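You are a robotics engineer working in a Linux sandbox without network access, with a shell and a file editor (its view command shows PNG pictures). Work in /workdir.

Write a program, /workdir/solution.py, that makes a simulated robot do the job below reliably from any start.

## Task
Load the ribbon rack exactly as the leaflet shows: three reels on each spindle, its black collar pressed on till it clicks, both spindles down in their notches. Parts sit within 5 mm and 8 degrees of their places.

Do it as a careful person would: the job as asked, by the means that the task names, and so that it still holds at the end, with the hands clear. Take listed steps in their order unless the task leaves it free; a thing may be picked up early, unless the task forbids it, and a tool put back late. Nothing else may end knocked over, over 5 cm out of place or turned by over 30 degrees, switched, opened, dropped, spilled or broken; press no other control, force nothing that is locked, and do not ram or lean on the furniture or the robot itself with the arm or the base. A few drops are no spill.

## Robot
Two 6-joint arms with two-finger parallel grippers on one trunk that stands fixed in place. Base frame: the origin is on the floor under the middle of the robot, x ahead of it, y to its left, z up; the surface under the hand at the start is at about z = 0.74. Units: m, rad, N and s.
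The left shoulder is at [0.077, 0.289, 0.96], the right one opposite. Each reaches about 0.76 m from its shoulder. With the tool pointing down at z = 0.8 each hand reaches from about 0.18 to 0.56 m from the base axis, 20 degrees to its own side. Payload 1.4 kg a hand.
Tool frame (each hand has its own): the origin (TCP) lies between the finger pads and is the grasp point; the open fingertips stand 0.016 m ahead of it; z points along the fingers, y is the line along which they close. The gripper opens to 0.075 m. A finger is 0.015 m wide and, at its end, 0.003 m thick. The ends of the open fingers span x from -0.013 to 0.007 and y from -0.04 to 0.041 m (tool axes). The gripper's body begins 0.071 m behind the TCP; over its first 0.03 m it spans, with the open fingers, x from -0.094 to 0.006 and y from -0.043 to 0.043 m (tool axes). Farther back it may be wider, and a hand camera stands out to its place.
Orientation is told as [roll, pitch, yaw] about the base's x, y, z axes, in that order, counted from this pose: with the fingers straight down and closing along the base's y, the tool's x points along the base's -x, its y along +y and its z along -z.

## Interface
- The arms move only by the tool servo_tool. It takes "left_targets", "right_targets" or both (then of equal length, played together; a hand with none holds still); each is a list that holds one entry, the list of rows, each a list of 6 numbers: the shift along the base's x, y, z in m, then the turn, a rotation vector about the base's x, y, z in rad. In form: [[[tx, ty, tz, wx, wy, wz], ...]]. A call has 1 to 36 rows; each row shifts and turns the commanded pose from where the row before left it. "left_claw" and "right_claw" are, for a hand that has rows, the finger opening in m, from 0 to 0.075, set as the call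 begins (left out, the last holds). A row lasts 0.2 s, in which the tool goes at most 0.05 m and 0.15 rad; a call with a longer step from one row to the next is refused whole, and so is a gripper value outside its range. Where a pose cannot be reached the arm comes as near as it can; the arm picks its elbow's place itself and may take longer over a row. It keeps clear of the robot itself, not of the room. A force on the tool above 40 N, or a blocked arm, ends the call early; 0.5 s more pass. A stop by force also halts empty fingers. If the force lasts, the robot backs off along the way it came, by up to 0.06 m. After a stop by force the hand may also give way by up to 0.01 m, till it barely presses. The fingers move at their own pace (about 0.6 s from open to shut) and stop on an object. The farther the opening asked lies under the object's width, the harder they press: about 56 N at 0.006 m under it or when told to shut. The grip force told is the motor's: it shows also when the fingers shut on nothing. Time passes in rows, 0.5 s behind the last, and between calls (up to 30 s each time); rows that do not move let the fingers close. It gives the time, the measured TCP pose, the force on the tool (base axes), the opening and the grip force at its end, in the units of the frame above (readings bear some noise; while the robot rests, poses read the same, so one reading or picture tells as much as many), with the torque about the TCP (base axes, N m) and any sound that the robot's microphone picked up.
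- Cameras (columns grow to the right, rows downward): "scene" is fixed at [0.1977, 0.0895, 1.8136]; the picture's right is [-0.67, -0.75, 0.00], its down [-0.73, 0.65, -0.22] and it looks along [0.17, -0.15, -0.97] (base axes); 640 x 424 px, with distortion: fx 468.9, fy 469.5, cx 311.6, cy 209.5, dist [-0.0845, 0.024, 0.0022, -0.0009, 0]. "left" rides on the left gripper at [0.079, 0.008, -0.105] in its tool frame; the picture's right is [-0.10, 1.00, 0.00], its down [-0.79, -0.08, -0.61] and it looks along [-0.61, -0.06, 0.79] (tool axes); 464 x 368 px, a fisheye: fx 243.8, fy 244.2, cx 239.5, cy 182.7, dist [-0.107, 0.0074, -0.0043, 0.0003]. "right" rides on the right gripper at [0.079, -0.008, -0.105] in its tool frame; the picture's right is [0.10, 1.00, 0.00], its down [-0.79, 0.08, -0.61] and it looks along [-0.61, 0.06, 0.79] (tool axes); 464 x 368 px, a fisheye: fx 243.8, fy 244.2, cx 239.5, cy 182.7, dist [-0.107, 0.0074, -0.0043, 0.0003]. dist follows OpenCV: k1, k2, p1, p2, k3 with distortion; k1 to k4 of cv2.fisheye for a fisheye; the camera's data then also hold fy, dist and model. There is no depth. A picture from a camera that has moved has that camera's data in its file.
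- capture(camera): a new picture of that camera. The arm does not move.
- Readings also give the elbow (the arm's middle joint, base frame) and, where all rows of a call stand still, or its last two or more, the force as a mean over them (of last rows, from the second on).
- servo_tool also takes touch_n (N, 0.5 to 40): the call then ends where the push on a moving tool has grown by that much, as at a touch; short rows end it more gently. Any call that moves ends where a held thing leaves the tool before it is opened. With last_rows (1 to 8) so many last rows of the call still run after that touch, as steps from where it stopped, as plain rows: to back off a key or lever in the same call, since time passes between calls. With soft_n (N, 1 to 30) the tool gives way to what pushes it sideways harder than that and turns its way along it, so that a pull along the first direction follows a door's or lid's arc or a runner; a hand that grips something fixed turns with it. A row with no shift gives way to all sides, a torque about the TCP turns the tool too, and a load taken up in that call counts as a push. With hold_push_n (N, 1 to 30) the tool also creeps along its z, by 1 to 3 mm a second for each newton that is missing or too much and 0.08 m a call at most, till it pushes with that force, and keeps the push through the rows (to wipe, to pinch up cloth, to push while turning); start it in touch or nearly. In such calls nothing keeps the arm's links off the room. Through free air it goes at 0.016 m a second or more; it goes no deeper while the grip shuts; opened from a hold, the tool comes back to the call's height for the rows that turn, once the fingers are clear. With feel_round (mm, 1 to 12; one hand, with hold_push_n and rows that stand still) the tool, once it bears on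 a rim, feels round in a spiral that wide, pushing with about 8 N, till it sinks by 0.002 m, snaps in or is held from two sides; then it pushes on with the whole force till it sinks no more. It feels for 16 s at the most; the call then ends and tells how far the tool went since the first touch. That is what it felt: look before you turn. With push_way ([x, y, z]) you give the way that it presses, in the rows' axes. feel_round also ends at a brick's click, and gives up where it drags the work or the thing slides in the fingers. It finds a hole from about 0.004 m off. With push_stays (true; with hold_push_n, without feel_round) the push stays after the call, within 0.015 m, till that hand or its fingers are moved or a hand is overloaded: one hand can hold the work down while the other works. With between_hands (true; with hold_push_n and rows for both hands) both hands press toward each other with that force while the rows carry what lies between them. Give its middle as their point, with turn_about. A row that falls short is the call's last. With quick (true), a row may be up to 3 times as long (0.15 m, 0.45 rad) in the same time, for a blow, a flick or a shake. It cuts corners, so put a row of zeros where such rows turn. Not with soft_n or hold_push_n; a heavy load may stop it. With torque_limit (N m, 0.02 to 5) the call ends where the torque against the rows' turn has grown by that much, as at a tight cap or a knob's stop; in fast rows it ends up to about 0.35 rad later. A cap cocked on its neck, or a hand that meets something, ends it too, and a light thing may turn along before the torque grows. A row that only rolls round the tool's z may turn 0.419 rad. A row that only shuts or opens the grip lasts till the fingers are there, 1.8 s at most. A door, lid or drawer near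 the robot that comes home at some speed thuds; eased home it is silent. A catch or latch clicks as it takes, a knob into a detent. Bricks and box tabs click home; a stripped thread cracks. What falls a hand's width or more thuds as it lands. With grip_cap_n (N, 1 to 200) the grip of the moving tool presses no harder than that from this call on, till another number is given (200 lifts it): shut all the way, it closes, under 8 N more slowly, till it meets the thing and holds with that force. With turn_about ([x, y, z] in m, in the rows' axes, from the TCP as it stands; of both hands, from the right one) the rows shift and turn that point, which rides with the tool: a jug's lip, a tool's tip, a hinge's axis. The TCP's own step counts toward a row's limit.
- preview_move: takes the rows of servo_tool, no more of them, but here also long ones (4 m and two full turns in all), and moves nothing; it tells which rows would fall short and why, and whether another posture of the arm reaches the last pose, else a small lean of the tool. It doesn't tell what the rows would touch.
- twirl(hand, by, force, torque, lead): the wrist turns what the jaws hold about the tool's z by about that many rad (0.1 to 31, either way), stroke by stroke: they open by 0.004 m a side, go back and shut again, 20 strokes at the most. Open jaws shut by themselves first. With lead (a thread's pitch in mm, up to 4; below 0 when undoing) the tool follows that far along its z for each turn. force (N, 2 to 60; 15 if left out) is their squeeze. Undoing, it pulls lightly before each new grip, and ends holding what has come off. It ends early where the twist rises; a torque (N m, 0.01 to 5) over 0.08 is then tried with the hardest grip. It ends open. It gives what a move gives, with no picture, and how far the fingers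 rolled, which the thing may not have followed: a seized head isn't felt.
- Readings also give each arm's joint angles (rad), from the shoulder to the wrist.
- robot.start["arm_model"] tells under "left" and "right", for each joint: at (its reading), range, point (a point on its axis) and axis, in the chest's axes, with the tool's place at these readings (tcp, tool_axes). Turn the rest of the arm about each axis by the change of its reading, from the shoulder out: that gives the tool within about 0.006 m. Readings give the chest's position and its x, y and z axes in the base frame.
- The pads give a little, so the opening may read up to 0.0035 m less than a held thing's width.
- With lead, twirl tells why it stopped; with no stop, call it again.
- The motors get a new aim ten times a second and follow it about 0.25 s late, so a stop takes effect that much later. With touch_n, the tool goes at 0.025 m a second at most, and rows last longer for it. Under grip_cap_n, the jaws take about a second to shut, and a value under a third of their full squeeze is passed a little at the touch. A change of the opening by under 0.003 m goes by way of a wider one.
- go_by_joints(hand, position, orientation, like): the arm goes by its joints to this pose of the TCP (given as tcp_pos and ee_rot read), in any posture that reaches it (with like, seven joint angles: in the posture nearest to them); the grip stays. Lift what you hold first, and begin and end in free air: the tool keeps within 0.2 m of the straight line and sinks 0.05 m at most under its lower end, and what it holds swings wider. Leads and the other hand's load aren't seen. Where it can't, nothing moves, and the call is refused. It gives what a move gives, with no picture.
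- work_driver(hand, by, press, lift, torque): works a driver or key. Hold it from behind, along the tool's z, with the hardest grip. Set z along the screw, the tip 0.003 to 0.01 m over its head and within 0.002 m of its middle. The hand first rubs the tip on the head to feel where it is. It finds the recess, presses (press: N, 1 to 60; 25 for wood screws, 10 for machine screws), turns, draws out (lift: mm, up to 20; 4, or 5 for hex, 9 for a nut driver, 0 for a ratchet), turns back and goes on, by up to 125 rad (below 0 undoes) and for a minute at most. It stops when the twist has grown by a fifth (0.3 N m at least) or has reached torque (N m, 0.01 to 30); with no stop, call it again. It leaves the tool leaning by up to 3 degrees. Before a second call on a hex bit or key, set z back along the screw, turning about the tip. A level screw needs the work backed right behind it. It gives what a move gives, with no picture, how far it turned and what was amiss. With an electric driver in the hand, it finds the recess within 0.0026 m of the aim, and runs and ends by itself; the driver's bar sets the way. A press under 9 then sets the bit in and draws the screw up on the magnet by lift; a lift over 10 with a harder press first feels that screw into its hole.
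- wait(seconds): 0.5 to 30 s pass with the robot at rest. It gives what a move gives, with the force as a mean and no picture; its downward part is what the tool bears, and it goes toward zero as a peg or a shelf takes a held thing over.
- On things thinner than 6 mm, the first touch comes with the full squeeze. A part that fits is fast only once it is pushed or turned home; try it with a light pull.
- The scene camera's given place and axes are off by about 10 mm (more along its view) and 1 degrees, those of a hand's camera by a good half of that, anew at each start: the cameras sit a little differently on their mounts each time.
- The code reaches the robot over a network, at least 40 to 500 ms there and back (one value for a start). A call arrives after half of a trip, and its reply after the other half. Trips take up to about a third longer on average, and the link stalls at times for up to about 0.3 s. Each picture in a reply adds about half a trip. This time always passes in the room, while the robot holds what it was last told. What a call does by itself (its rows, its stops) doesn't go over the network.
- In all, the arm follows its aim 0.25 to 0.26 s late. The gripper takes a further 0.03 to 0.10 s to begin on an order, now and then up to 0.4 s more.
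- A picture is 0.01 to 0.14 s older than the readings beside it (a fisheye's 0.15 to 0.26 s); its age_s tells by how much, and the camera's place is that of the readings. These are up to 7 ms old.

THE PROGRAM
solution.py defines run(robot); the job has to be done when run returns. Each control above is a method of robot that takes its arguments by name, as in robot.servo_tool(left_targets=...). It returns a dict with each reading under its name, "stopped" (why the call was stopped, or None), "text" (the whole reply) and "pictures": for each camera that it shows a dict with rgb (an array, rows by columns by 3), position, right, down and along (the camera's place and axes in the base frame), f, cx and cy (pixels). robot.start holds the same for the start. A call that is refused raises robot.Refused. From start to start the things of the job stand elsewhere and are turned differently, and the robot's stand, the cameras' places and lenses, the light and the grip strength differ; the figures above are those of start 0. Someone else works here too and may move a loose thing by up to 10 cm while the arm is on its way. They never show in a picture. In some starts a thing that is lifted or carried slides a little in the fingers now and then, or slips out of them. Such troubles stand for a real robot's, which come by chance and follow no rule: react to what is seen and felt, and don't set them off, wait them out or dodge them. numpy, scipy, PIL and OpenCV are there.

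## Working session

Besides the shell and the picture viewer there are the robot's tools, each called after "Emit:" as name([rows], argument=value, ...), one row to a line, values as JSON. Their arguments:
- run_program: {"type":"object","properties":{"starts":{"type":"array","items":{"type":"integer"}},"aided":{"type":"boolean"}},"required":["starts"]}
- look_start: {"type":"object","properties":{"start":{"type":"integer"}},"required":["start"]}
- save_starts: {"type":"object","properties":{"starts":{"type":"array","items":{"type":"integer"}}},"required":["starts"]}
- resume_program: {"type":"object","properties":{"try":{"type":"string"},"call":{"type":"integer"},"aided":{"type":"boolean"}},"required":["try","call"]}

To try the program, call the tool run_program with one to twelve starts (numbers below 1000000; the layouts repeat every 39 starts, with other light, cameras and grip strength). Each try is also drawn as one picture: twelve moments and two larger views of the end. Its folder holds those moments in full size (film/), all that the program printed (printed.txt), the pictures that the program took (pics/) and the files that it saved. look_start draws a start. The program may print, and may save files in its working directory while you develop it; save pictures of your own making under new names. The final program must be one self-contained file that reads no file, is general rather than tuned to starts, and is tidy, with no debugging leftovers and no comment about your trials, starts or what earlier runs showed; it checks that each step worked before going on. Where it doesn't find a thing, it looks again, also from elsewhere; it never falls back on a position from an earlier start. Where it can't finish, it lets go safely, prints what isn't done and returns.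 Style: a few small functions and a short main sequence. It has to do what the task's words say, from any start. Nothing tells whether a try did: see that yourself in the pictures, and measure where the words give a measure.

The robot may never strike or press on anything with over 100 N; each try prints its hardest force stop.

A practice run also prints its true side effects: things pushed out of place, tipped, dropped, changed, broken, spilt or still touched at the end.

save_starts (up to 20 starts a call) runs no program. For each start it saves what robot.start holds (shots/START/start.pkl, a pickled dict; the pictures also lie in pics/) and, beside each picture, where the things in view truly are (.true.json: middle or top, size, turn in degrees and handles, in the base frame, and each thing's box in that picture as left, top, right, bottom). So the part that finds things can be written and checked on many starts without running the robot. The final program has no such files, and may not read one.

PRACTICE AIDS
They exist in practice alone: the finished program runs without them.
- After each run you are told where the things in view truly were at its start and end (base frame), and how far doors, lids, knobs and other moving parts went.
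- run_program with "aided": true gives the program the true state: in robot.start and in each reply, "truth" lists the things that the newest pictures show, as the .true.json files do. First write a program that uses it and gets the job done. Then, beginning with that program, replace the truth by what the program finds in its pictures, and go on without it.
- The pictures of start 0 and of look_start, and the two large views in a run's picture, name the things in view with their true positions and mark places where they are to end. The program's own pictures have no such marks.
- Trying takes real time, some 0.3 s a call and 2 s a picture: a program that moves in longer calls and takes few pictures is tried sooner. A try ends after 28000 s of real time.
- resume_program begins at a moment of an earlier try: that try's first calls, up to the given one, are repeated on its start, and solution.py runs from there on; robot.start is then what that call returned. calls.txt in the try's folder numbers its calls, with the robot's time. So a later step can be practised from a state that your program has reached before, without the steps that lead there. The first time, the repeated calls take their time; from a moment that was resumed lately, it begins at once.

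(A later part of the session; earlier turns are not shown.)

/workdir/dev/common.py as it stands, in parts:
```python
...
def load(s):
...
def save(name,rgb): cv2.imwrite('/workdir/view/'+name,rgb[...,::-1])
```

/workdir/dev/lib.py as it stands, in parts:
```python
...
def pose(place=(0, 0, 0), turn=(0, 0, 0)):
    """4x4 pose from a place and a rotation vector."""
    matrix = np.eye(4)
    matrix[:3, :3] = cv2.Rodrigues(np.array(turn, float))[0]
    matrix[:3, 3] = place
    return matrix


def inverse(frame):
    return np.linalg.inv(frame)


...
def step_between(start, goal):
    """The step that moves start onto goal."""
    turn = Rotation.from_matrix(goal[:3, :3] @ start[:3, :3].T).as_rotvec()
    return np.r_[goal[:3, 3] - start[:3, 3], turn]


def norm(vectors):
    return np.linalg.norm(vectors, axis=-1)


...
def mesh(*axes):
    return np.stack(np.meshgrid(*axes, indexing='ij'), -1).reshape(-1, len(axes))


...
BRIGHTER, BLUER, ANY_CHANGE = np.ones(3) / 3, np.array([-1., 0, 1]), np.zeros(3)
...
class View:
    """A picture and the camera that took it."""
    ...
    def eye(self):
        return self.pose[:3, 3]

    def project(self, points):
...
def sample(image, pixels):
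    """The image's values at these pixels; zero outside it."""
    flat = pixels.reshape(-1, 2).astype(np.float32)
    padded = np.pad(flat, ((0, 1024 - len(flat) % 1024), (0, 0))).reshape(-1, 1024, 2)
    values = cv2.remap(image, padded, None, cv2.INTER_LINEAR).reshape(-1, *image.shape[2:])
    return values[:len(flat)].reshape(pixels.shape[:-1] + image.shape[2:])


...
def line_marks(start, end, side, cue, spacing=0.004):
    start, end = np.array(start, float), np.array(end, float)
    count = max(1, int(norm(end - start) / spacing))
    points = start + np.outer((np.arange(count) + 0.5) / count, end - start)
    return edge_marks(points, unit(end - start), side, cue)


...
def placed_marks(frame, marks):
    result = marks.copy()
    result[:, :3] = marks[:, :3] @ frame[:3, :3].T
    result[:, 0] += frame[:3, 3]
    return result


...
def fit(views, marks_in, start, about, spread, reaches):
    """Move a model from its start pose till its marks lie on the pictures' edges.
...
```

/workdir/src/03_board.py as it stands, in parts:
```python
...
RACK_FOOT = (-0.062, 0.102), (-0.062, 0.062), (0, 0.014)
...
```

```bash
cd /workdir; cat src/01_geometry.py src/02_view.py src/03_board.py
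```

```text
"""Load the ribbon rack: fill each spindle in a socket of the board, then lay it in its notches.

All places are in the board's frame: origin in the middle of the mat, x away from the
robot, y to the left, z up. Every hand picture is matched to the board, which tells
where that hand truly is; parts are then measured by fitting their outlines.
"""
import cv2
import numpy as np
from scipy.spatial import ConvexHull
from scipy.spatial.transform import Rotation

X, Y, Z = np.eye(3)
DEG = np.pi / 180


class Setback(Exception):
    """A step did not work; the scene has to be looked at afresh."""


# ---------------------------------------------------------------- poses and solids

def pose(place=(0, 0, 0), turn=(0, 0, 0)):
    """4x4 pose from a place and a rotation vector."""
    matrix = np.eye(4)
    matrix[:3, :3] = cv2.Rodrigues(np.array(turn, float))[0]
    matrix[:3, 3] = place
    return matrix


def inverse(frame):
    return np.linalg.inv(frame)


def apply(frame, points):
    return np.asarray(points) @ frame[:3, :3].T + frame[:3, 3]


def moved(frame, step):
    """The frame shifted by step[:3] and turned about its own origin by step[3:]."""
    result = pose(turn=np.r_[step, 0, 0, 0][3:6]) @ frame
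    result[:3, 3] = frame[:3, 3] + step[:3]
    return result


def step_between(start, goal):
    """The step that moves start onto goal."""
    turn = Rotation.from_matrix(goal[:3, :3] @ start[:3, :3].T).as_rotvec()
    return np.r_[goal[:3, 3] - start[:3, 3], turn]


def norm(vectors):
    return np.linalg.norm(vectors, axis=-1)


def unit(vectors):
    return vectors / (norm(vectors)[..., None] + 1e-12)


def angle(a, b):
    return np.arccos(np.clip(unit(a) @ unit(b), -1, 1))


def pointed(frame, axis):
    """The frame turned the shortest way till its z lies along the axis."""
    about = unit(np.cross(frame[:3, 2], axis) + 1e-9 * frame[:3, 0])
    return moved(frame, np.r_[0, 0, 0, about * angle(frame[:3, 2], axis)])


def mesh(*axes):
    return np.stack(np.meshgrid(*axes, indexing='ij'), -1).reshape(-1, len(axes))


def ring(count):
    turn = np.arange(count) * 2 * np.pi / count
    return np.c_[np.cos(turn), np.sin(turn), np.zeros(count)]


def hull(points):
    """A convex solid, as the planes (normal, offset) that bound it."""
    return np.unique(ConvexHull(points).equations.round(6), axis=0)


def cylinder(low, high, radius):
    return hull(np.vstack([ring(16) * radius + low * Z, ring(16) * radius + high * Z]))


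def placed(frame, solids):
    back = inverse(frame)
    return [solid @ back for solid in solids]


def stacked(solids):
    return np.vstack(solids), np.cumsum([0] + [len(solid) for solid in solids[:-1]])


def distances(points, solids):
    """How far each point lies outside the nearest solid; negative inside."""
    planes, firsts = stacked(solids)
    heights = planes[:, :3] @ points.T + planes[:, 3:]
    return np.maximum.reduceat(heights, firsts).min(0)


def hidden(points, eye, solids):
    """Which points have a solid between them and the eye."""
    if not solids or not len(points):
        return np.zeros(len(points), bool)
    planes, firsts = stacked(solids)
    height = (planes[:, :3] @ eye + planes[:, 3] + 0.0003)[:, None]
    rate = planes[:, :3] @ (points - eye).T + 1e-12
    crossing = -height / rate
    enter = np.maximum.reduceat(np.where(rate < 0, crossing, 0), firsts)
    leave = np.minimum.reduceat(np.where(rate > 0, crossing, 1), firsts)
    return (enter < leave).any(0)


# ---------------------------------------------------------------- pictures and edges

# What grows toward the marked side of an edge, as weights of red, green and blue.
BRIGHTER, BLUER, ANY_CHANGE = np.ones(3) / 3, np.array([-1., 0, 1]), np.zeros(3)
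BRIGHT_LINE = np.full(3, np.inf)


class View:
    """A picture and the camera that took it."""

    def __init__(self, picture):
        self.rgb = cv2.GaussianBlur(picture['rgb'].astype(np.float32), (0, 0), 0.6)
        self.focal = np.array([picture['f'], picture['fy']])
        self.centre = np.array([picture['cx'], picture['cy']])
        self.dist, self.fisheye = picture['dist'], picture['model'] == 'fisheye'
        axes = np.array([picture['right'], picture['down'], picture['along']]).T
        self.pose = pose(picture['position'], Rotation.from_matrix(axes).as_rotvec())
        self.usable = np.zeros(self.rgb.shape[:2], np.float32)
        self.usable[2:-2, 2:-2] = 1
        if self.fisheye:
            rows, columns = np.indices(self.usable.shape)
            self.usable[np.hypot(columns - self.centre[0], rows - self.centre[1]) > 228] = 0

    @property
    def eye(self):
        return self.pose[:3, 3]

    def project(self, points):
        local, k = (points - self.eye) @ self.pose[:3, :3], self.dist
        if self.fisheye:
            off_axis = norm(local[..., :2]) + 1e-12
            theta = np.minimum(np.arctan2(off_axis, local[..., 2]), 1.4)
            radius = theta * np.polyval([k[3], k[2], k[1], k[0], 1], theta ** 2)
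            return local[..., :2] * (radius / off_axis)[..., None] * self.focal + self.centre
        flat = np.clip(local[..., :2] / np.maximum(local[..., 2:], 1e-3), -1.2, 1.2)
        r2 = (flat ** 2).sum(-1, keepdims=True)
        gain = 1 + r2 * (k[0] + r2 * k[1]) + 2 * (flat @ [k[3], k[2]])[..., None]
        return (flat * gain + r2 * [k[3], k[2]]) * self.focal + self.centre

    def sees(self, points, solids=()):
        seen = sample(self.usable, self.project(points)) > 0.99
        seen[seen] = ~hidden(points[seen], self.eye, solids)
        return seen


def sample(image, pixels):
    """The image's values at these pixels; zero outside it."""
    flat = pixels.reshape(-1, 2).astype(np.float32)
    padded = np.pad(flat, ((0, 1024 - len(flat) % 1024), (0, 0))).reshape(-1, 1024, 2)
    values = cv2.remap(image, padded, None, cv2.INTER_LINEAR).reshape(-1, *image.shape[2:])
    return values[:len(flat)].reshape(pixels.shape[:-1] + image.shape[2:])


def edge_marks(points, along, side, cue):
    """Marks along an edge: place, direction, a side of it and what to expect there."""
    return np.stack(np.broadcast_arrays(points, along, side, cue), 1).astype(float)


def line_marks(start, end, side, cue, spacing=0.004):
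    start, end = np.array(start, float), np.array(end, float)
    count = max(1, int(norm(end - start) / spacing))
    points = start + np.outer((np.arange(count) + 0.5) / count, end - start)
    return edge_marks(points, unit(end - start), side, cue)


def circle_marks(height, radius, cue):
    """Marks round the z axis; the cue tells what grows outward."""
    out = ring(int(np.clip(radius * 2500, 16, 56)))
    return edge_marks(out * radius + height * Z, np.cross(Z, out), out, cue)


def placed_marks(frame, marks):
    result = marks.copy()
    result[:, :3] = marks[:, :3] @ frame[:3, :3].T
    result[:, 0] += frame[:3, 3]
    return result


def find_edges(view, marks, reach):
    """Search across each mark. Gives the pixel found, the way across and its contrast."""
    pixel = view.project(marks[:, 0])
    along = unit(view.project(marks[:, 0] + 1e-4 * marks[:, 1]) - pixel)
    across = along[:, ::-1] * [-1, 1]
    side = view.project(marks[:, 0] + 1e-4 * marks[:, 2]) - pixel
    across *= np.where((side * across).sum(1, keepdims=True) < 0, -1, 1)
    offsets = np.arange(-reach - 2.5, reach + 2.6, 0.5)
    scan = pixel[:, None] + across[:, None] * offsets[:, None]
    thin = np.isinf(marks[:, 3, :1])
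    smear = (along * np.where(thin, 1.5, 0.5))[:, None]
    colour = sum(sample(view.rgb, scan + smear * k) for k in range(-2, 3)) + 40
    colour /= colour.mean(1, keepdims=True)
    change = colour[:, 6:-2] - colour[:, 2:-6]
    cue = np.where(thin, 0, marks[:, 3])[:, None]
    contrast = np.where(cue.any(2), (change * cue).sum(2), norm(change) / 1.7)
    grey = colour.mean(2)
    crest = grey[:, 4:-4] - 0.75 * np.maximum(grey[:, :-8], grey[:, 8:]) \
        - 0.25 * np.minimum(grey[:, :-8], grey[:, 8:])
    contrast = np.where(thin, 6 * crest, contrast)
    usable = sample(view.usable, scan) > 0.99
    usable = usable[:, :-8] & usable[:, 8:]
    before, here, after = contrast[:, :-2], contrast[:, 1:-1], contrast[:, 2:]
    peak = (here >= before) & (here > after) & usable[:, :-2] & usable[:, 2:]
    offsets = offsets[5:-5]
    best = np.arange(len(marks)), (peak * here * np.exp(-0.5 * (offsets / reach) ** 2)).argmax(1)
    fine = 0.25 * (before - after)[best] / np.minimum((before - 2 * here + after)[best], -1e-9)
    found = pixel + across * (offsets[best[1]] + np.clip(fine, -0.5, 0.5))[:, None]
    return found, across, (peak * here)[best]


def fit(views, marks_in, start, about, spread, reaches):
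    """Move a model from its start pose till its marks lie on the pictures' edges.

    marks_in(view, pose) gives the marks in sight. The spread is how far the model may be
    off, along and round the axes of the frame `about`. Gives the pose, how many marks
    found their edge and how many there were.
    """
    step, current, hits, total = np.zeros(6), start, 0, 0
    firmness = np.diag(1 / np.array(spread) ** 2)
    for reach in reaches:
        matches, total, back = [], 0, inverse(current)
        for view in views:
            marks = marks_in(view, current)
            total += len(marks)
            if len(marks):
                found, across, contrast = find_edges(view, marks, reach)
                trust = np.clip((contrast - 0.04) / 0.06, 0, 1)
                matches.append((view, apply(back, marks[:, 0]), found, across, trust))
        for _ in range(4):
            normal, pull, hits = firmness.copy(), -firmness @ step, 0
            pivot = about @ pose(step[:3])
            for view, points, found, across, trust in matches:
                points = apply(current, points)
                pixel = view.project(points)
                miss = ((found - pixel) * across).sum(1)
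                slope = np.stack([((view.project(points + 1e-5 * axis) - pixel) * across).sum(1)
                                  for axis in about[:3, :3].T], 1) * 1e5
                slope = np.c_[slope, np.cross(apply(inverse(pivot), points), slope)]
                weight = trust / (1 + (miss / max(reach / 2, 0.8)) ** 2) ** 2 / max(reach / 3, 0.7) ** 2
                normal += slope.T @ (slope * weight[:, None])
                pull += slope.T @ (miss * weight)
                hits += ((abs(miss) < 0.8) & (trust > 0.3)).sum()
            step = step + np.linalg.solve(normal, pull)
            current = about @ pose(step[:3], step[3:]) @ inverse(about) @ start
    return current, hits, total


# ---------------------------------------------------------------- the board and the rack

MAT = np.array([0.1437, 0.3337])                 # half sizes
TABLE, MAT_OVER_FLOOR = -0.009, 0.749
SOCKETS, SOCKET_TOP = (np.array([0, -0.135, 0]), np.array([0, 0.135, 0])), 0.019
NOTCHES = (np.array([-0.02, 0, 0.0555]), np.array([0.06, 0, 0.0815]))   # the spindles' axes
RACK_FOOT = (-0.062, 0.102), (-0.062, 0.062), (0, 0.014)
POST_FACES = 0.0485, 0.0575


def post_outline(notch):
    """One half of a post, as (x from the notch, z) from its foot to the notch's floor."""
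    top = notch[2] + 0.013
    return [(0.0255, RACK_FOOT[2][1]), (0.0165, top), (0.0075, top),
            (0.0047, top - 0.004), (0.0047, notch[2] - 0.004), (0, notch[2] - 0.004)]


def post_corners():
    """For each half post, its outline on the inner and on the outer face."""
    return [np.array([[(notch[0] + half * x, side * y, z) for x, z in post_outline(notch)]
                      for y in POST_FACES])
            for notch in NOTCHES for half in (-1, 1) for side in (-1, 1)]


def rack_solids():
    solids = [hull(mesh(*RACK_FOOT))]
    for corners in post_corners():
        solids.append(hull(corners[:, :5].reshape(-1, 3)))
        foot = corners[:, 5] * [1, 1, 0] + RACK_FOOT[2][1] * Z
        solids.append(hull(np.vstack([corners[:, [0, 4, 5]].reshape(-1, 3), foot])))
    return solids + [placed(pose(socket), [cylinder(0, SOCKET_TOP, 0.02)])[0] for socket in SOCKETS]


def mat_marks():
    corners = np.c_[MAT * [[1, 1], [1, -1], [-1, -1], [-1, 1]], np.zeros(4)]
    return np.vstack([line_marks(a, b, -(a + b), BLUER, 0.006)
                      for a, b in zip(corners, np.roll(corners, 1, 0))])


def grid_marks():
    lines = [((x, -0.33, 0), (x, 0.33, 0), X) for x in np.arange(0.1314, -0.14, -0.0254)]
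    lines += [((-0.14, y, 0), (0.14, y, 0), Y) for y in np.arange(0.3213, -0.33, -0.0254)]
    return np.vstack([line_marks(*line, BRIGHT_LINE, 0.008) for line in lines])


def rack_marks():
    marks = [placed_marks(pose(socket), circle_marks(SOCKET_TOP, 0.0045, BRIGHTER)) for socket in SOCKETS]
    for corners in post_corners():
        marks += [line_marks(a, b, Y, ANY_CHANGE) for face in corners for a, b in zip(face[:2], face[1:3])]
        marks += [line_marks(face[3], face[4], Y, ANY_CHANGE) for face in corners]
        marks += [line_marks(*corners[:, k], X, ANY_CHANGE) for k in (1, 2)]
    return np.vstack(marks)


def foot_marks(eye):
    """The outline of the rack's foot against the mat, as seen from the eye."""
    (x0, x1), (y0, y1), (low, high) = RACK_FOOT
    corners = np.array([(x0, y0, 0), (x1, y0, 0), (x1, y1, 0), (x0, y1, 0)])
    marks = []
    for a, b in zip(corners, np.roll(corners, -1, 0)):
        out = np.cross(b - a, Z)
        height = Z * (low if (eye - a) @ out > 0 else high)
        marks.append(line_marks(a + height, b + height, out, BLUER, 0.005))
    return np.vstack(marks)


RACK, MAT_MARKS, GRID_MARKS, RACK_MARKS = rack_solids(), mat_marks(), grid_marks(), rack_marks()


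def blueness(view):
    logs = np.log(cv2.GaussianBlur(view.rgb, (0, 0), 1.5) + 10)
    return logs[..., 2] - logs[..., 0]


def mat_likeness(view, blue, boards):
    """For each guess of the board's pose, how much bluer its mat looks than what borders it."""
    inner, outer = (MAT_MARKS[::6, 0] + unit(MAT_MARKS[::6, 2]) * reach for reach in (0.015, -0.015))
    inner = np.vstack([inner, mesh([-0.08, 0.02, 0.12], [-0.09, 0.09], [0])])
    outer = np.vstack([outer, mesh([-0.045, 0.02, 0.085], [-0.03, 0.03], [0.014])])
    pixels = [view.project(points @ boards[:, :3, :3].transpose(0, 2, 1) + boards[:, None, :3, 3])
              for points in (inner, outer)]
    both = (sample(view.usable, pixels[0]) > 0.99) & (sample(view.usable, pixels[1]) > 0.99)
    rise = np.clip(sample(blue, pixels[0]) - sample(blue, pixels[1]), -0.4, 0.4)
    return (rise * both).sum(1)


def find_board(views):
    """The board's rough pose in the robot's base frame."""
    blues = [blueness(view) for view in views]
    best = np.array([0.45, 0, 0])
    for reach, count in ((np.array([0.24, 0.3, 1.1]), 23), (np.array([0.03, 0.03, 0.1]), 9)):
        guesses = best + mesh(*[np.linspace(-1, 1, count)] * 3) * reach
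        boards = np.array([pose((x, y, MAT_OVER_FLOOR), Z * yaw) for x, y, yaw in guesses])
        score = sum(mat_likeness(view, blue, boards) for view, blue in zip(views, blues))
        best = guesses[score.argmax()]
    return boards[score.argmax()]


def localise(view, solids, rough):
    """Correct the view's pose by matching the board. Tells whether that worked."""
    def outline(view, board):
        marks = np.vstack([MAT_MARKS, foot_marks(apply(inverse(board), view.eye))])
        return in_sight(marks, board)

    def everything(view, board):
        near = GRID_MARKS[norm(GRID_MARKS[:, 0] - view.eye) < min(0.36, 3.5 * view.eye[2])]
        return np.vstack([outline(view, board), in_sight(np.vstack([near, RACK_MARKS]), board)])

    def in_sight(marks, board):
        marks = marks[~hidden(marks[:, 0], apply(inverse(board), view.eye), RACK + solids)]
        marks = placed_marks(board, marks)
        return marks[view.sees(marks[:, 0])]

    board, about = np.eye(4), pose(view.eye + 0.1 * view.pose[:3, 2])
    if rough:
        turns = mesh(*[np.arange(-10, 11, 2) * DEG] * 3)
        boards = np.array([pose(view.eye, turn) @ pose(-view.eye) for turn in turns])
        board = boards[mat_likeness(view, blueness(view), boards).argmax()]
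        board = fit([view], outline, board, about, [0.02] * 3 + [0.05] * 3, (20, 12, 8))[0]
    board = fit([view], outline, board, about, [0.002] * 3 + [0.01] * 3, (6, 3))[0]
    board, hits, total = fit([view], everything, board, about, [0.002] * 3 + [0.01] * 3, (4, 2, 2))
    view.quality = hits, total
    if hits < max(60, 0.35 * total):
        return False
    view.pose = inverse(board) @ view.pose
    return True
```

```bash
cd /workdir; cat dev/ik.py dev/harness.py dev/common.py dev/build.py dev/mont.py; cat solution.py
```

```text
import numpy as np
from scipy.spatial.transform import Rotation as Rot
DOWN=np.diag([-1.,1,-1])
LIM=np.array([[-2.583,3.019],[-1.536,2.059],[0.035,3.054],[-1.536,1.536],[0.035,3.107],[-2.059,2.059]])
def ik(side,p,R):
    """side=+1 left, -1 right"""
    W=p-0.044*R[:,0]-0.1663*R[:,2]-np.array([0.06,0.3*side,0.96])
    az=np.arctan2(W[1],W[0]); e=np.array([np.cos(az),np.sin(az),0]); n=np.array([-e[1],e[0],0])
    z=R[:,2]; zr,zn,zz=z@e,z@n,z[2]
    pitch=np.arctan2(-zz,zr)   # below the horizontal
    d=np.array([np.cos(pitch),-np.sin(pitch)])
    r,h=W@e-0.02-0.074*d[0],W[2]-0.074*d[1]
    L1,L2=0.264,np.hypot(0.245,0.06); D=np.hypot(r,h)
    c=(L1**2+L2**2-D**2)/(2*L1*L2)
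    if abs(c)>1: return None
    inner=np.arccos(c)
    q2=np.arctan2(r,h)-np.arccos((L1**2+D**2-L2**2)/(2*L1*D))
    q3=np.pi-inner+np.arctan2(0.06,0.245)
    q4=pitch-(q2+q3-np.pi/2)
    q5=np.pi/2+side*np.arcsin(zn)
    a5=e*np.sin(pitch)+np.array([0,0,1])*np.cos(pitch)
    q6=side*np.arctan2(np.cross(-a5,R[:,0])@-z,-a5@R[:,0])
    return np.array([-side*az,q2,q3,q4,q5,q6])
def margin(q): return -1 if q is None else np.minimum(q-LIM[:,0],LIM[:,1]-q).min()
def tool(yaw,tilt,roll=0): return Rot.from_euler('xyz',[roll,-tilt,yaw]).as_matrix()@DOWN
if __name__=='__main__':
    from kin import *
    np.set_printoptions(precision=3,suppress=True)
    d,_=load(0)
    for h,s in (('left',1),('right',-1)):
        m=zero_model(d['arm_model'][h])
        for k in range(3):
            q=np.array([.3,.5,1.4,1.0,1.57,0])+np.random.uniform(-.5,.5,6)
            P,A,t,R=fk(m,q); print(q,ik(s,t+[0,0,.96],R))
    for yaw in (0,90):
      print('yaw',yaw)
      for z in (0.76,0.8,0.85,0.9,0.95,1.0,1.05):
        o=[]
        for tilt in (-20,-10,0,10,20,30,40,50,60,90):
            R=tool(0,np.radians(tilt))@Rot.from_rotvec([0,0,np.radians(yaw)]).as_matrix()
            ok=[r for r in np.arange(0.1,0.8,0.005) if margin(ik(1,np.array([0.06+r,0.3,z]),R))>0.05]
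            o.append('%d:%s'%(tilt,'%.2f-%.2f'%(ok[0],ok[-1]) if ok else '-'))
        print(z,' '.join(o))
def fk(side,q):
    Rz=lambda a:Rot.from_rotvec([0,0,a]).as_matrix(); Ry=lambda a:Rot.from_rotvec([0,a,0]).as_matrix(); Rx=lambda a:Rot.from_rotvec([a,0,0]).as_matrix()
    R=Rz(-side*q[0]); p=np.array([0.06,0.3*side,0.96])+R@[0.02,0,0]; P=[p]
    R=R@Ry(q[1]); p=p+R@[0,0,0.264]; P.append(p)
    R=R@Ry(q[2]-np.pi/2); p=p+R@[0.245,0,0.06]; P.append(p)
    R=R@Ry(q[3]-np.pi/2); p=p+R@[0,0,-0.074]; P.append(p)
    R=R@Rx(side*(q[4]-np.pi/2))@Rz(side*q[5])@DOWN
    return p+R@[0.044,0,0.1663],R,P
import numpy as np, pickle, sys
from scipy.spatial.transform import Rotation as Rot
from ik import ik,tool,margin,DOWN
SIDE={'left':1,'right':-1}
class H:
    def __init__(s,robot):
        s.robot=robot; s.r=robot.start; s.cmd={h:s.pose(h) for h in SIDE}; s.log=[]
    def pose(s,h): return np.array(s.r[h+'_tcp_pos']), Rot.from_euler('xyz',s.r[h+'_ee_rot']).as_matrix()@DOWN
    def go(s,h,p,R=None,step=0.04,claw=None,quiet=False,**k):
        p0,R0=s.cmd[h]; p=np.array(p,float); R=R0 if R is None else R
        dp=p-p0; dw=Rot.from_matrix(R@R0.T).as_rotvec()
        n=int(max(1,np.ceil(np.linalg.norm(dp)/step),np.ceil(np.linalg.norm(dw)/0.12)))
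        if claw is not None: k[h+'_claw']=claw
        s.r=s.robot.servo_tool(**{h+'_targets':[[list(dp/n)+list(dw/n)]*n]},**k)
        s.cmd[h]=(p,R)
        if s.r['stopped']: s.cmd[h]=s.pose(h)
        if not quiet or s.r['stopped']: print('GO',h,p.round(4),'err',((s.pose(h)[0]-p)*1000).round(1),np.degrees(Rot.from_matrix(s.pose(h)[1]@R.T).as_rotvec()).round(1),'F',s.r[h+'_ft_force'],'op',s.r[h+'_opening'],s.r[h+'_gripper_force'],s.r['stopped'],s.r.get('sound',''))
        return s.r
    def snap(s,h,tag=''):
        s.r=s.robot.wait(seconds=0.5)
        c=s.robot.capture(camera=h)
        s.log.append(dict(cam=h,tag=tag,pic=c['pictures'][h],r={k:v for k,v in s.r.items() if k not in('pictures','text')},truth=c.get('truth')))
        return c['pictures'][h]
    def dump(s): pickle.dump(s.log,open('log.pkl','wb'))
    def radial(s,h,p): return np.arctan2(p[1]-0.3*SIDE[h],p[0]-0.06)
import pickle, json, numpy as np, cv2
def load(s):
    d=pickle.load(open(f'/workdir/shots/{s}/start.pkl','rb'))
    things={}
    T=[]
    for c in ('scene','left','right'):
        for t in json.load(open(f'/workdir/shots/{s}/pics/000_{c}.true.json'))['things']:
            key=(t['name'],tuple(t['centre']))
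            if key not in things: things[key]=t; T.append(t)
    return d,T
def save(name,rgb): cv2.imwrite('/workdir/view/'+name,rgb[...,::-1])
import glob,sys
src=''.join(open(f).read() for f in sorted(glob.glob('/workdir/src/[0-9]*.py')))
open('/workdir/dev/lib.py','w').write(src)
if len(sys.argv)>1:
    extra='' if sys.argv[1]=='final' else '\n\n'+''.join(open('/workdir/dev/'+a).read() for a in sys.argv[1:])
    open('/workdir/solution.py','w').write(src.rstrip('\n')+'\n'+extra)
import sys,cv2,numpy as np
# usage: mont.py out scale cols files...
out,sc,cols=sys.argv[1],float(sys.argv[2]),int(sys.argv[3])
ims=[]
for f in sys.argv[4:]:
    crop=None
    if ':' in f: f,c=f.split(':'); crop=list(map(int,c.split(',')))
    im=cv2.imread(f)
    if crop: im=im[crop[1]:crop[3],crop[0]:crop[2]]
    im=cv2.resize(im,None,fx=sc,fy=sc,interpolation=cv2.INTER_CUBIC if sc>=1 else cv2.INTER_AREA)
    cv2.putText(im,f.split('/')[-1][:-4],(3,14),0,0.5,(0,255,255),1)
    ims.append(im)
h=max(i.shape[0] for i in ims); w=max(i.shape[1] for i in ims)
ims=[cv2.copyMakeBorder(i,0,h-i.shape[0],0,w-i.shape[1],cv2.BORDER_CONSTANT) for i in ims]
while len(ims)%cols: ims.append(ims[0]*0)
cv2.imwrite('/workdir/view/'+out,np.vstack([np.hstack(ims[i:i+cols]) for i in range(0,len(ims),cols)]))
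import sys; sys.path.insert(0,'/workdir/dev')
from harness import *
def run(robot):
    H_=H(robot); rad=np.radians
    H_.go('left',[0.40,0.52,0.87],tool(0.5,0))
    H_.go('right',[0.40,-0.52,0.87],tool(-0.5,0))
    for c in (0.075,0.054,0.032,0.01,0.0,0.075):
        for h in ('left','right'):
            H_.go(h,H_.cmd[h][0],claw=c); H_.snap(h,'open%g'%c)
    H_.go('left',[0.30,0.3,0.95],tool(0,0))
    H_.go('right',[0.30,-0.3,0.95],tool(0,0))
    H_.go('left',[0.28,0.09,0.80],tool(0,0))
    H_.go('right',[0.27,-0.13,0.97],tool(rad(85),rad(45)))
    for yaw in (0,45,-45,-90,-135):
        H_.go('left',H_.cmd['left'][0]*[1,0,1]+[0,0.09 if yaw>-40 else 0.12,0],tool(rad(yaw),0)); H_.snap('right','side%d'%yaw); H_.snap('left','own%d'%yaw)
    H_.dump()
```

View /workdir/start0/pics/000_scene.png

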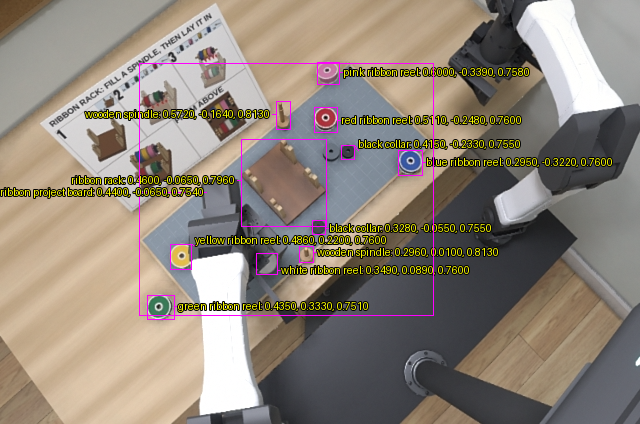

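View /workdir/start0/pics/000_left.png

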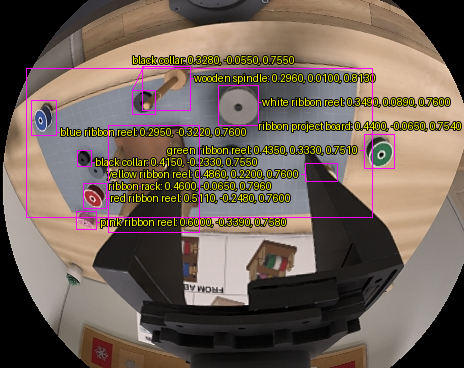

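```bash
cd /workdir; cat shots/0/pics/000_scene.true.json | python3 -c "
import json,sys
d=json.load(sys.stdin)
for t in d['things']: print(t)
print([k for k in d])"; cat runs/004_start0/printed.txt | head -40; cat dev/armerr.py; python3 -c "
import pickle
d=pickle.load(open('shots/0/start.pkl','rb'))
print(d.keys())
print({k:v for k,v in d['pictures']['left'].items() if k!='rgb'})
"
```

```text
{'name': 'wooden spindle', 'centre': [0.572, -0.164, 0.813], 'size': [0.031, 0.031, 0.128], 'yaw': -146.0, 'tilt': 0, 'foot_top_z': [0.749, 0.877], 'box': [276, 101, 290, 129]}
{'name': 'red ribbon reel', 'centre': [0.511, -0.248, 0.76], 'size': [0.054, 0.054, 0.022], 'yaw': -153.0, 'tilt': 0, 'foot_top_z': [0.749, 0.771], 'box': [314, 107, 337, 132]}
{'name': 'white ribbon reel', 'centre': [0.349, 0.089, 0.76], 'size': [0.054, 0.054, 0.022], 'yaw': -21.0, 'tilt': 0, 'foot_top_z': [0.749, 0.771], 'box': [256, 253, 277, 274]}
{'name': 'green ribbon reel', 'centre': [0.435, 0.333, 0.751], 'size': [0.054, 0.054, 0.022], 'yaw': 128.0, 'tilt': 0, 'foot_top_z': [0.74, 0.762], 'box': [147, 295, 174, 319]}
{'name': 'wooden spindle', 'centre': [0.296, 0.01, 0.813], 'size': [0.031, 0.031, 0.128], 'yaw': -131.0, 'tilt': 0, 'foot_top_z': [0.749, 0.877], 'box': [299, 246, 313, 262]}
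{'name': 'blue ribbon reel', 'centre': [0.295, -0.322, 0.76], 'size': [0.054, 0.054, 0.022], 'yaw': -165.0, 'tilt': 0, 'foot_top_z': [0.749, 0.771], 'box': [398, 150, 422, 175]}
{'name': 'yellow ribbon reel', 'centre': [0.486, 0.22, 0.76], 'size': [0.054, 0.054, 0.022], 'yaw': -112.0, 'tilt': 0, 'foot_top_z': [0.749, 0.771], 'box': [170, 244, 191, 269]}
{'name': 'pink ribbon reel', 'centre': [0.6, -0.339, 0.758], 'size': [0.054, 0.054, 0.022], 'yaw': -66.0, 'tilt': 15, 'foot_top_z': [0.738, 0.778], 'box': [317, 62, 339, 84]}
{'name': 'black collar', 'centre': [0.328, -0.055, 0.755], 'size': [0.032, 0.032, 0.012], 'yaw': -161.0, 'tilt': 0, 'foot_top_z': [0.749, 0.761], 'box': [312, 220, 325, 234]}
{'name': 'black collar', 'centre': [0.415, -0.233, 0.755], 'size': [0.032, 0.032, 0.012], 'yaw': -88.0, 'tilt': 0, 'foot_top_z': [0.749, 0.761], 'box': [341, 145, 354, 159]}
{'name': 'ribbon rack', 'centre': [0.46, -0.065, 0.796], 'size': [0.124, 0.164, 0.095], 'yaw': -90.0, 'tilt': 0, 'foot_top_z': [0.749, 0.844], 'box': [241, 139, 326, 226]}
{'name': 'ribbon project board', 'centre': [0.44, -0.065, 0.754], 'size': [0.68, 0.3, 0.028], 'yaw': -90.0, 'tilt': 0, 'foot_top_z': [0.74, 0.768], 'box': [139, 63, 433, 315]}
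['time_s', 'things']
GO left [0.25 0.42 0.98] err [-0.4 -0.8  2.8] [-0.1  0.1  0.1] F [0.2, -2.1, 1.2] op 0.075 0.0 None 
GO right [ 0.35  -0.365  0.95 ] err [-2.6 -0.6 -0.9] [-0.   0.2  0.1] F [-4.5, -0.4, 0.6] op 0.075 0.1 None 
GO right [ 0.35  -0.215  0.95 ] err [ 0.1  0.9 -1.6] [ 0.2 -0.4  0.2] F [-5.5, -2.4, -2.0] op 0.075 0.0 None 
GO right [ 0.35  -0.065  0.96 ] err [0.1 2.9 0.4] [ 0.1 -0.1  0.1] F [5.0, 3.0, 1.3] op 0.075 0.0 None 
GO right [ 0.45  -0.065  0.92 ] err [-2.6  2.   1.9] [0.2 0.1 0.3] F [-10.9, -5.7, -2.1] op 0.075 0.0 None 
GO right [ 0.45  -0.065  0.92 ] err [-1.2 -0.2  1.9] [ 0.2 -0.3  0.1] F [-6.2, -4.1, -2.2] op 0.075 0.1 None 
GO right [ 0.45  -0.065  0.92 ] err [-0.7 -0.1  2.2] [ 0.2 -0.4 -0.2] F [5.5, 4.1, 1.3] op 0.075 0.1 None 
GO right [ 0.42  -0.065  0.9  ] err [ 1.6 -0.2  0.1] [ 0.2  0.1 -0. ] F [5.4, 2.4, 0.2] op 0.075 0.1 None 
GO right [ 0.47  -0.125  0.88 ] err [-1.4  2.3  0.9] [0.2 0.  0. ] F [-13.4, -6.9, -2.3] op 0.075 0.0 None 
GO right [ 0.47  -0.125  0.88 ] err [-0.9 -0.2 -2.6] [-0.6  0.7  0.5] F [-7.1, -2.2, -1.2] op 0.075 0.0 None 
GO right [ 0.47  -0.125  0.88 ] err [0.1 1.5 0.2] [ 0.1 -0.   0.6] F [8.3, 3.4, 2.0] op 0.075 0.0 None 
GO right [ 0.47  -0.125  0.88 ] err [ 1.  -0.4  0.8] [-0.  -0.6  0.5] F [7.1, 3.1, 1.6] op 0.075 0.1 None 
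GO right [ 0.45  -0.205  0.92 ] err [ 1.1 -0.4 -3. ] [-0.2  0.1  0. ] F [6.7, 2.5, 0.5] op 0.075 0.1 None 
GO right [ 0.45  -0.205  0.92 ] err [ 0.1 -0.9 -0.3] [-0.1  0.2 -0.2] F [9.0, 0.9, 1.5] op 0.075 0.1 None 
GO right [ 0.45  -0.205  0.92 ] err [-1.2 -0.4  1.4] [-0.1 -0.   0.3] F [-7.0, 0.0, -2.8] op 0.075 0.0 None 
GO right [ 0.45  -0.205  0.92 ] err [ 0.4 -2.4 -2.1] [-0.   0.3 -0.2] F [12.4, 3.8, 1.6] op 0.075 0.1 None 
GO right [ 0.45  -0.205  0.92 ] err [ 0.7 -1.4 -1.6] [-0.2  0.2  0. ] F [11.5, 4.1, 1.5] op 0.075 0.0 None 
GO right [ 0.3   -0.315  0.95 ] err [2.  0.5 0.7] [-0.2 -0.4  0. ] F [2.1, 1.2, 1.6] op 0.075 0.1 None 
GO right [ 0.3   -0.315  0.95 ] err [-0.4 -0.7  0.2] [0.2 0.2 0.2] F [-4.1, 1.1, -3.9] op 0.075 0.1 None 
GO right [ 0.5   -0.315  0.95 ] err [ 0.7 -1.1  3.6] [-0.2  0.  -0.1] F [-11.2, -0.1, -3.3] op 0.075 0.0 None 
GO right [ 0.25  -0.365  0.92 ] err [ 5.1  2.4 -0.7] [ 0.1 -0.2  0.3] F [-2.6, -0.5, -0.3] op 0.075 0.1 None 
GO right [ 0.25 -0.42  0.98] err [ 1.2  0.8 -0.2] [-0.1  0.1  0.3] F [-3.9, 1.4, -3.0] op 0.075 0.0 None 
GO left [0.35  0.235 0.95 ] err [-2.4 -1.1 -0.6] [-0.1  0.2 -0.1] F [-4.9, 2.5, -0.4] op 0.075 0.0 None 
GO left [0.35  0.085 0.95 ] err [-2.3  0.2  0.5] [-0.6  0.  -0.1] F [-8.9, 6.2, -4.3] op 0.075 0.1 None 
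skip [ 0.35  -0.065  0.96 ] 0 10
skip [ 0.45  -0.065  0.92 ] 0 20
skip [ 0.45  -0.065  0.92 ] 60 20
GO left [ 0.45  -0.065  0.92 ] err [-0.1  4.1 -1.4] [0.6 0.5 0.4] F [-3.4, 3.1, 0.9] op 0.075 0.0 None 
GO left [ 0.42  -0.065  0.9  ] err [ 4.9 -3.8  6.7] [-1.6 -1.5 -0.4] F [-10.5, 10.5, -4.3] op 0.075 0.1 None 
skip [ 0.47  -0.005  0.88 ] -90 0
skip [ 0.47  -0.005  0.88 ] -45 10
skip [ 0.47  -0.005  0.88 ] 0 10
skip [ 0.47  -0.005  0.88 ] 30 0
skip [0.45  0.075 0.92 ] 0 0
GO left [0.45  0.075 0.92 ] err [-3.3  1.4 -5.1] [ 0.5  1.1 -0.4] F [3.5, -2.9, -0.4] op 0.075 0.1 None 
GO left [0.45  0.075 0.92 ] err [ 0.4 -0.6  1.6] [ 0.2 -0.6 -0.3] F [5.9, -3.3, 2.0] op 0.075 0.1 None 
skip [0.45  0.075 0.92 ] -70 0
GO left [0.45  0.075 0.92 ] err [-1.3  2.8 -1. ] [-0.3 -0.1 99. ] F [7.7, -3.2, 1.2] op 0.075 0.1 None 
GO left [0.3   0.185 0.95 ] err [-3.5  1.3 -5.3] [-16.4  46.5  85.6] F [3.1, -1.9, 0.2] op 0.075 0.1 None 
GO left [0.3   0.185 0.95 ] err [-2.9  0.4 -1.7] [-0.1 -0.3 98.4] F [1.0, 1.7, -1.7] op 0.075 0.1 None 
from meas import *
from ik import *
from scipy.optimize import least_squares
np.set_printoptions(precision=1,suppress=True,linewidth=200)
for h,s in (('right',-1),('left',1)):
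    D=[]
    for i,(t,R) in Ps.items():
        l=L[i]
        if l['cam']!=h: continue
        r=l['r']; p=np.array(r[h+'_tcp_pos']); Rt=Rot.from_euler('xyz',r[h+'_ee_rot']).as_matrix()@DOWN
        q=np.array(r[h+'_joint angles'])[[0,1,3,4,5,6]]; c=Cam(l['pic'])
        D.append((q,t+O,R,Rt.T@(c.t-p),Rt.T@c.R,p,Rt))
    mt=np.mean([d[3] for d in D],0); mR=Rot.from_matrix([d[4] for d in D]).mean().as_matrix()
    print('mount',mt*1e3,np.std([d[3] for d in D],0)*1e3, 'fk err',np.abs([fk(s,d[0])[0]-d[5] for d in D]).max(0)*1e3)
    def grav(q):
        p,R,P=fk(s,q); e=np.array([np.cos(-s*q[0]),np.sin(-s*q[0]),0]); hand=p-0.11*R[:,2]-0.04*R[:,0]
        pts=[(P[0]+P[1])/2,(P[1]+P[2])/2,P[3],hand]; m=[1.2,1,0.5,0.7]
        g=[sum(m[k]*(pts[k]-P[j])@e for k in range(j,4)) for j in range(3)]
        n=np.array([-e[1],e[0],0])
        return np.array(g+[(hand-P[3])@n])
    def res(x,mode):
        o=[]
        for q,t,R,*_ in D:
            qq=q+x[:6]
            if mode>0: qq[1:5]+=x[12:16]*grav(q)
            p,Rt,_=fk(s,qq)
            if mode>1: p=p+x[16:19]
            tc=p+Rt@(mt+x[6:9]); Rc=Rt@rot(x[9:12])@mR
            # error at the TCP
            tcp_true=t-R@mR.T@rot(x[9:12]).T@(mt+x[6:9])
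            o.append(np.r_[(tcp_true-p)*1e3,np.degrees(Rot.from_matrix(R@Rc.T).as_rotvec())*2])
        return np.r_[np.ravel(o),x[:6]*10,x[6:9]*150,x[9:12]*60,x[12:16]*5,x[16:19]*100]
    for mode in (0,1,2):
        f=least_squares(res,np.zeros(19),args=(mode,)); e=f.fun[:6*len(D)].reshape(-1,6)/[1,1,1,2,2,2]
        print(h,mode,'dq',np.degrees(f.x[:6]),'mount',f.x[6:9]*1e3,np.degrees(f.x[9:12]),'flex',np.degrees(f.x[12:16]),f.x[16:]*1e3,'rms',e.std(0).round(2).tolist())
    x=f.x
    for d,ee in zip(D,e): print(np.degrees(d[0]),ee,'tcp true-read',(d[1]-d[2]@mR.T@rot(x[9:12]).T@(mt+x[6:9])-d[5])*1e3)
dict_keys(['stopped', 'text', 'time', 'left_tcp_pos', 'left_ee_rot', 'left_ft_force', 'left_ft_torque', 'left_opening', 'left_gripper_force', 'left_joint angles', 'left_elbow', 'right_tcp_pos', 'right_ee_rot', 'right_ft_force', 'right_ft_torque', 'right_opening', 'right_gripper_force', 'right_joint angles', 'right_elbow', 'chest position', 'chest axes', 'pictures', 'arm_model'])
{'position': array([0.2348, 0.1189, 1.0857]), 'right': array([0.0977, 0.9952, 0.0068]), 'down': array([ 0.799 , -0.0825,  0.5957]), 'along': array([ 0.5934, -0.0527, -0.8032]), 'f': 243.8, 'cx': 239.5, 'cy': 182.7, 'fy': 244.2, 'dist': array([-0.107 ,  0.0074, -0.0043,  0.0003]), 'model': 'fisheye', 'age_s': 0.213}
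```

```bash
cd /workdir; python3 - <<'E'
import re
p='src/03_board.py'; s=open(p).read()
s=s.replace("(0, 0.014)\nPOST_FACES = 0.0485, 0.0575","(0, 0.0145)\nPOST_FACES = 0.0481, 0.0573")
s=s.replace("""    return [(0.0255, RACK_FOOT[2][1]), (0.0165, top), (0.0075, top),""","""    return [(0.026, RACK_FOOT[2][1]), (0.016, top), (0.0073, top),""")
open(p,'w').write(s)
E
cat > src/04_gripper.py <<'E'

# ---------------------------------------------------------------- the gripper, in its tool frame

WIDE_OPEN = 0.075
FAR_EDGE = np.array([(4.4, 16), (-4.4, 14.7), (-11.2, 9.8), (-17.7, 2.5), (-33, -15.3),
                     (-46, -28), (-94, -55)]) / 1000             # of a finger's inner face: x, z
RIDGE = np.array([(2.6, 15), (3.9, 8.5), (5.5, 0.7), (7, -9), (8.3, -14), (13, -26),
                  (24.8, -55)]) / 1000                           # of its back: thickness, z


def subdivided(corners, spacing):
    return np.vstack([np.linspace(a, b, int(norm(b - a) / spacing) + 1, endpoint=False)
                      for a, b in zip(corners, corners[1:])] + [corners[-1]])


def finger_edges(opening, side):
    """The two edges of a finger that the hand's camera sees against the background."""
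    far = np.insert(FAR_EDGE, 1, side * opening / 2, axis=1)
    ridge = np.c_[np.full(len(RIDGE), 0.006), side * (opening / 2 + RIDGE[:, 0]), RIDGE[:, 1]]
    return far, ridge


def mask_gripper(view, opening):
    """Rule out the pixels that show the gripper. The view is in the tool frame."""
    body = np.array([(0.006, y, -0.057) for y in (-0.07, 0.07)] + [(0.006, y, -0.12) for y in (0.07, -0.07)])
    outlines = [body]
    for side in (-1, 1):
        far, ridge = finger_edges(opening, side)
        outlines.append(np.vstack([ridge[::-1], far, (0.006, side * opening / 2, -0.06)]))
    for outline in outlines:
        pixels = [view.project(subdivided(outline, 0.005)).round().astype(np.int32)]
        cv2.fillPoly(view.usable, pixels, 0)
        cv2.polylines(view.usable, pixels, True, 0, 6)


def true_mount(pictures, mount):
    """The camera's pose on its hand, from how the open fingers look in these pictures."""
    view = View(dict(pictures[0], rgb=np.max([picture['rgb'] for picture in pictures], axis=0)))
    view.pose, marks = mount, []
    for side in (-1, 1):
        far, ridge = finger_edges(WIDE_OPEN, side)
        marks += [line_marks(a, b, Z - X, BRIGHTER, 0.002) for a, b in zip(far[:5], far[1:6])]
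        marks += [line_marks(a, b, side * Y, BRIGHTER, 0.002) for a, b in zip(ridge, ridge[1:])]
    marks = np.vstack(marks)
    shifts = mesh(*[np.linspace(-0.016, 0.016, 17)] * 3)
    grey = np.log(cv2.GaussianBlur(view.rgb.mean(2), (0, 0), 1.5) + 10)
    outside, inside = (sample(grey, view.project(marks[:, 0] + reach * marks[:, 2] + shifts[:, None]))
                       for reach in (0.002, -0.002))
    shift = shifts[np.clip(outside - inside, -0.8, 0.8).sum(1).argmax()]
    fingers, hits, total = fit([view], lambda _, frame: placed_marks(frame, marks), pose(shift),
                               np.eye(4), [0.005] * 3 + [0.004] * 3, (6, 3, 2))
    return inverse(fingers) @ mount if hits > 0.5 * total else None

E
python3 dev/build.py; cd dev; cat > t_mount.py <<'E'
from lib import *
import pickle
from common import save
np.set_printoptions(precision=2,suppress=True)
DOWN=np.diag([-1.,1,-1])
ims=[]
for run in ('004_start0','005_start9'):
    L=pickle.load(open(f'../runs/{run}/log.pkl','rb'))
    for h in ('left','right'):
        LL=[l for l in L if l['cam']==h and l['r'][h+'_opening']>0.074]
        l=LL[0]; r=l['r']
        T=np.eye(4); T[:3,:3]=Rotation.from_euler('xyz',r[h+'_ee_rot']).as_matrix()@DOWN; T[:3,3]=r[h+'_tcp_pos']
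        m0=inverse(T)@View(l['pic']).pose
        for sub in (LL[:1],LL[1:2],LL[:3],LL[3:6],LL):
            if not sub: continue
            m=true_mount([x['pic'] for x in sub],m0)
            print(run,h,len(sub),m0[:3,3]*1e3,None if m is None else step_between(m0,m)*([1e3]*3+[57.3]*3))
        for l in [LL[0]]+[l for l in L if l['cam']==h and l['r'][h+'_opening']<0.074][:2]:
            v=View(l['pic']); v.pose=m; mask_gripper(v,l['r'][h+'_opening'])
            im=l['pic']['rgb'].copy(); im[...,0]=np.where(v.usable<.5,np.minimum(im[...,0].astype(int)+70,255),im[...,0]); ims.append(im)
print(len(ims))
save('mask.png',np.vstack([np.hstack(ims[i:i+4]) for i in (0,4)]))
E
python3 t_mount.py
```

```text
004_start0 left 1 [  79.14    8.73 -105.69] [-4.92 -2.02  3.38 -0.06  0.45  0.06]
004_start0 left 1 [  79.14    8.73 -105.69] [-4.85 -2.04  3.27 -0.05  0.43  0.05]
004_start0 left 3 [  79.14    8.73 -105.69] [-4.94 -2.04  3.35 -0.06  0.45  0.05]
004_start0 left 3 [  79.14    8.73 -105.69] [-4.93 -1.99  3.32 -0.07  0.45  0.07]
004_start0 left 11 [  79.14    8.73 -105.69] [-4.93 -2.02  3.3  -0.08  0.45  0.07]
004_start0 right 1 [  79.36   -8.18 -105.68] [-6.29  7.23  6.2  -0.07  0.26  0.04]
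004_start0 right 1 [  79.36   -8.18 -105.68] [-6.28  7.18  5.92 -0.11  0.3   0.03]
004_start0 right 3 [  79.36   -8.18 -105.68] [-6.29  7.25  6.16 -0.06  0.26  0.04]
004_start0 right 3 [  79.36   -8.18 -105.68] [-6.34  7.24  6.26 -0.05  0.27  0.03]
004_start0 right 20 [  79.36   -8.18 -105.68] [-6.32  7.23  6.25 -0.07  0.26  0.04]
005_start9 left 1 [  78.79    6.79 -105.89] [-9.99  3.39  5.49  0.18  0.3  -0.09]
005_start9 left 1 [  78.79    6.79 -105.89] [-10.01   3.37   5.5    0.18   0.31  -0.1 ]
005_start9 left 3 [  78.79    6.79 -105.89] [-10.     3.39   5.49   0.18   0.3   -0.09]
005_start9 left 3 [  78.79    6.79 -105.89] [-9.89  3.41  5.28  0.19  0.27 -0.11]
005_start9 left 7 [  78.79    6.79 -105.89] [-10.     3.4    5.48   0.19   0.3   -0.1 ]
005_start9 right 1 [  79.53   -7.43 -105.83] [-1.01  0.74 -2.21 -0.14  0.3   0.06]
005_start9 right 1 [  79.53   -7.43 -105.83] [-0.47  0.68 -3.15 -0.15  0.29  0.06]
005_start9 right 3 [  79.53   -7.43 -105.83] [-0.74  0.7  -2.51 -0.15  0.32  0.06]
005_start9 right 3 [  79.53   -7.43 -105.83] [-0.42  0.63 -3.24 -0.14  0.26  0.06]
005_start9 right 7 [  79.53   -7.43 -105.83] [-0.53  0.66 -3.01 -0.11  0.3   0.04]
8
```

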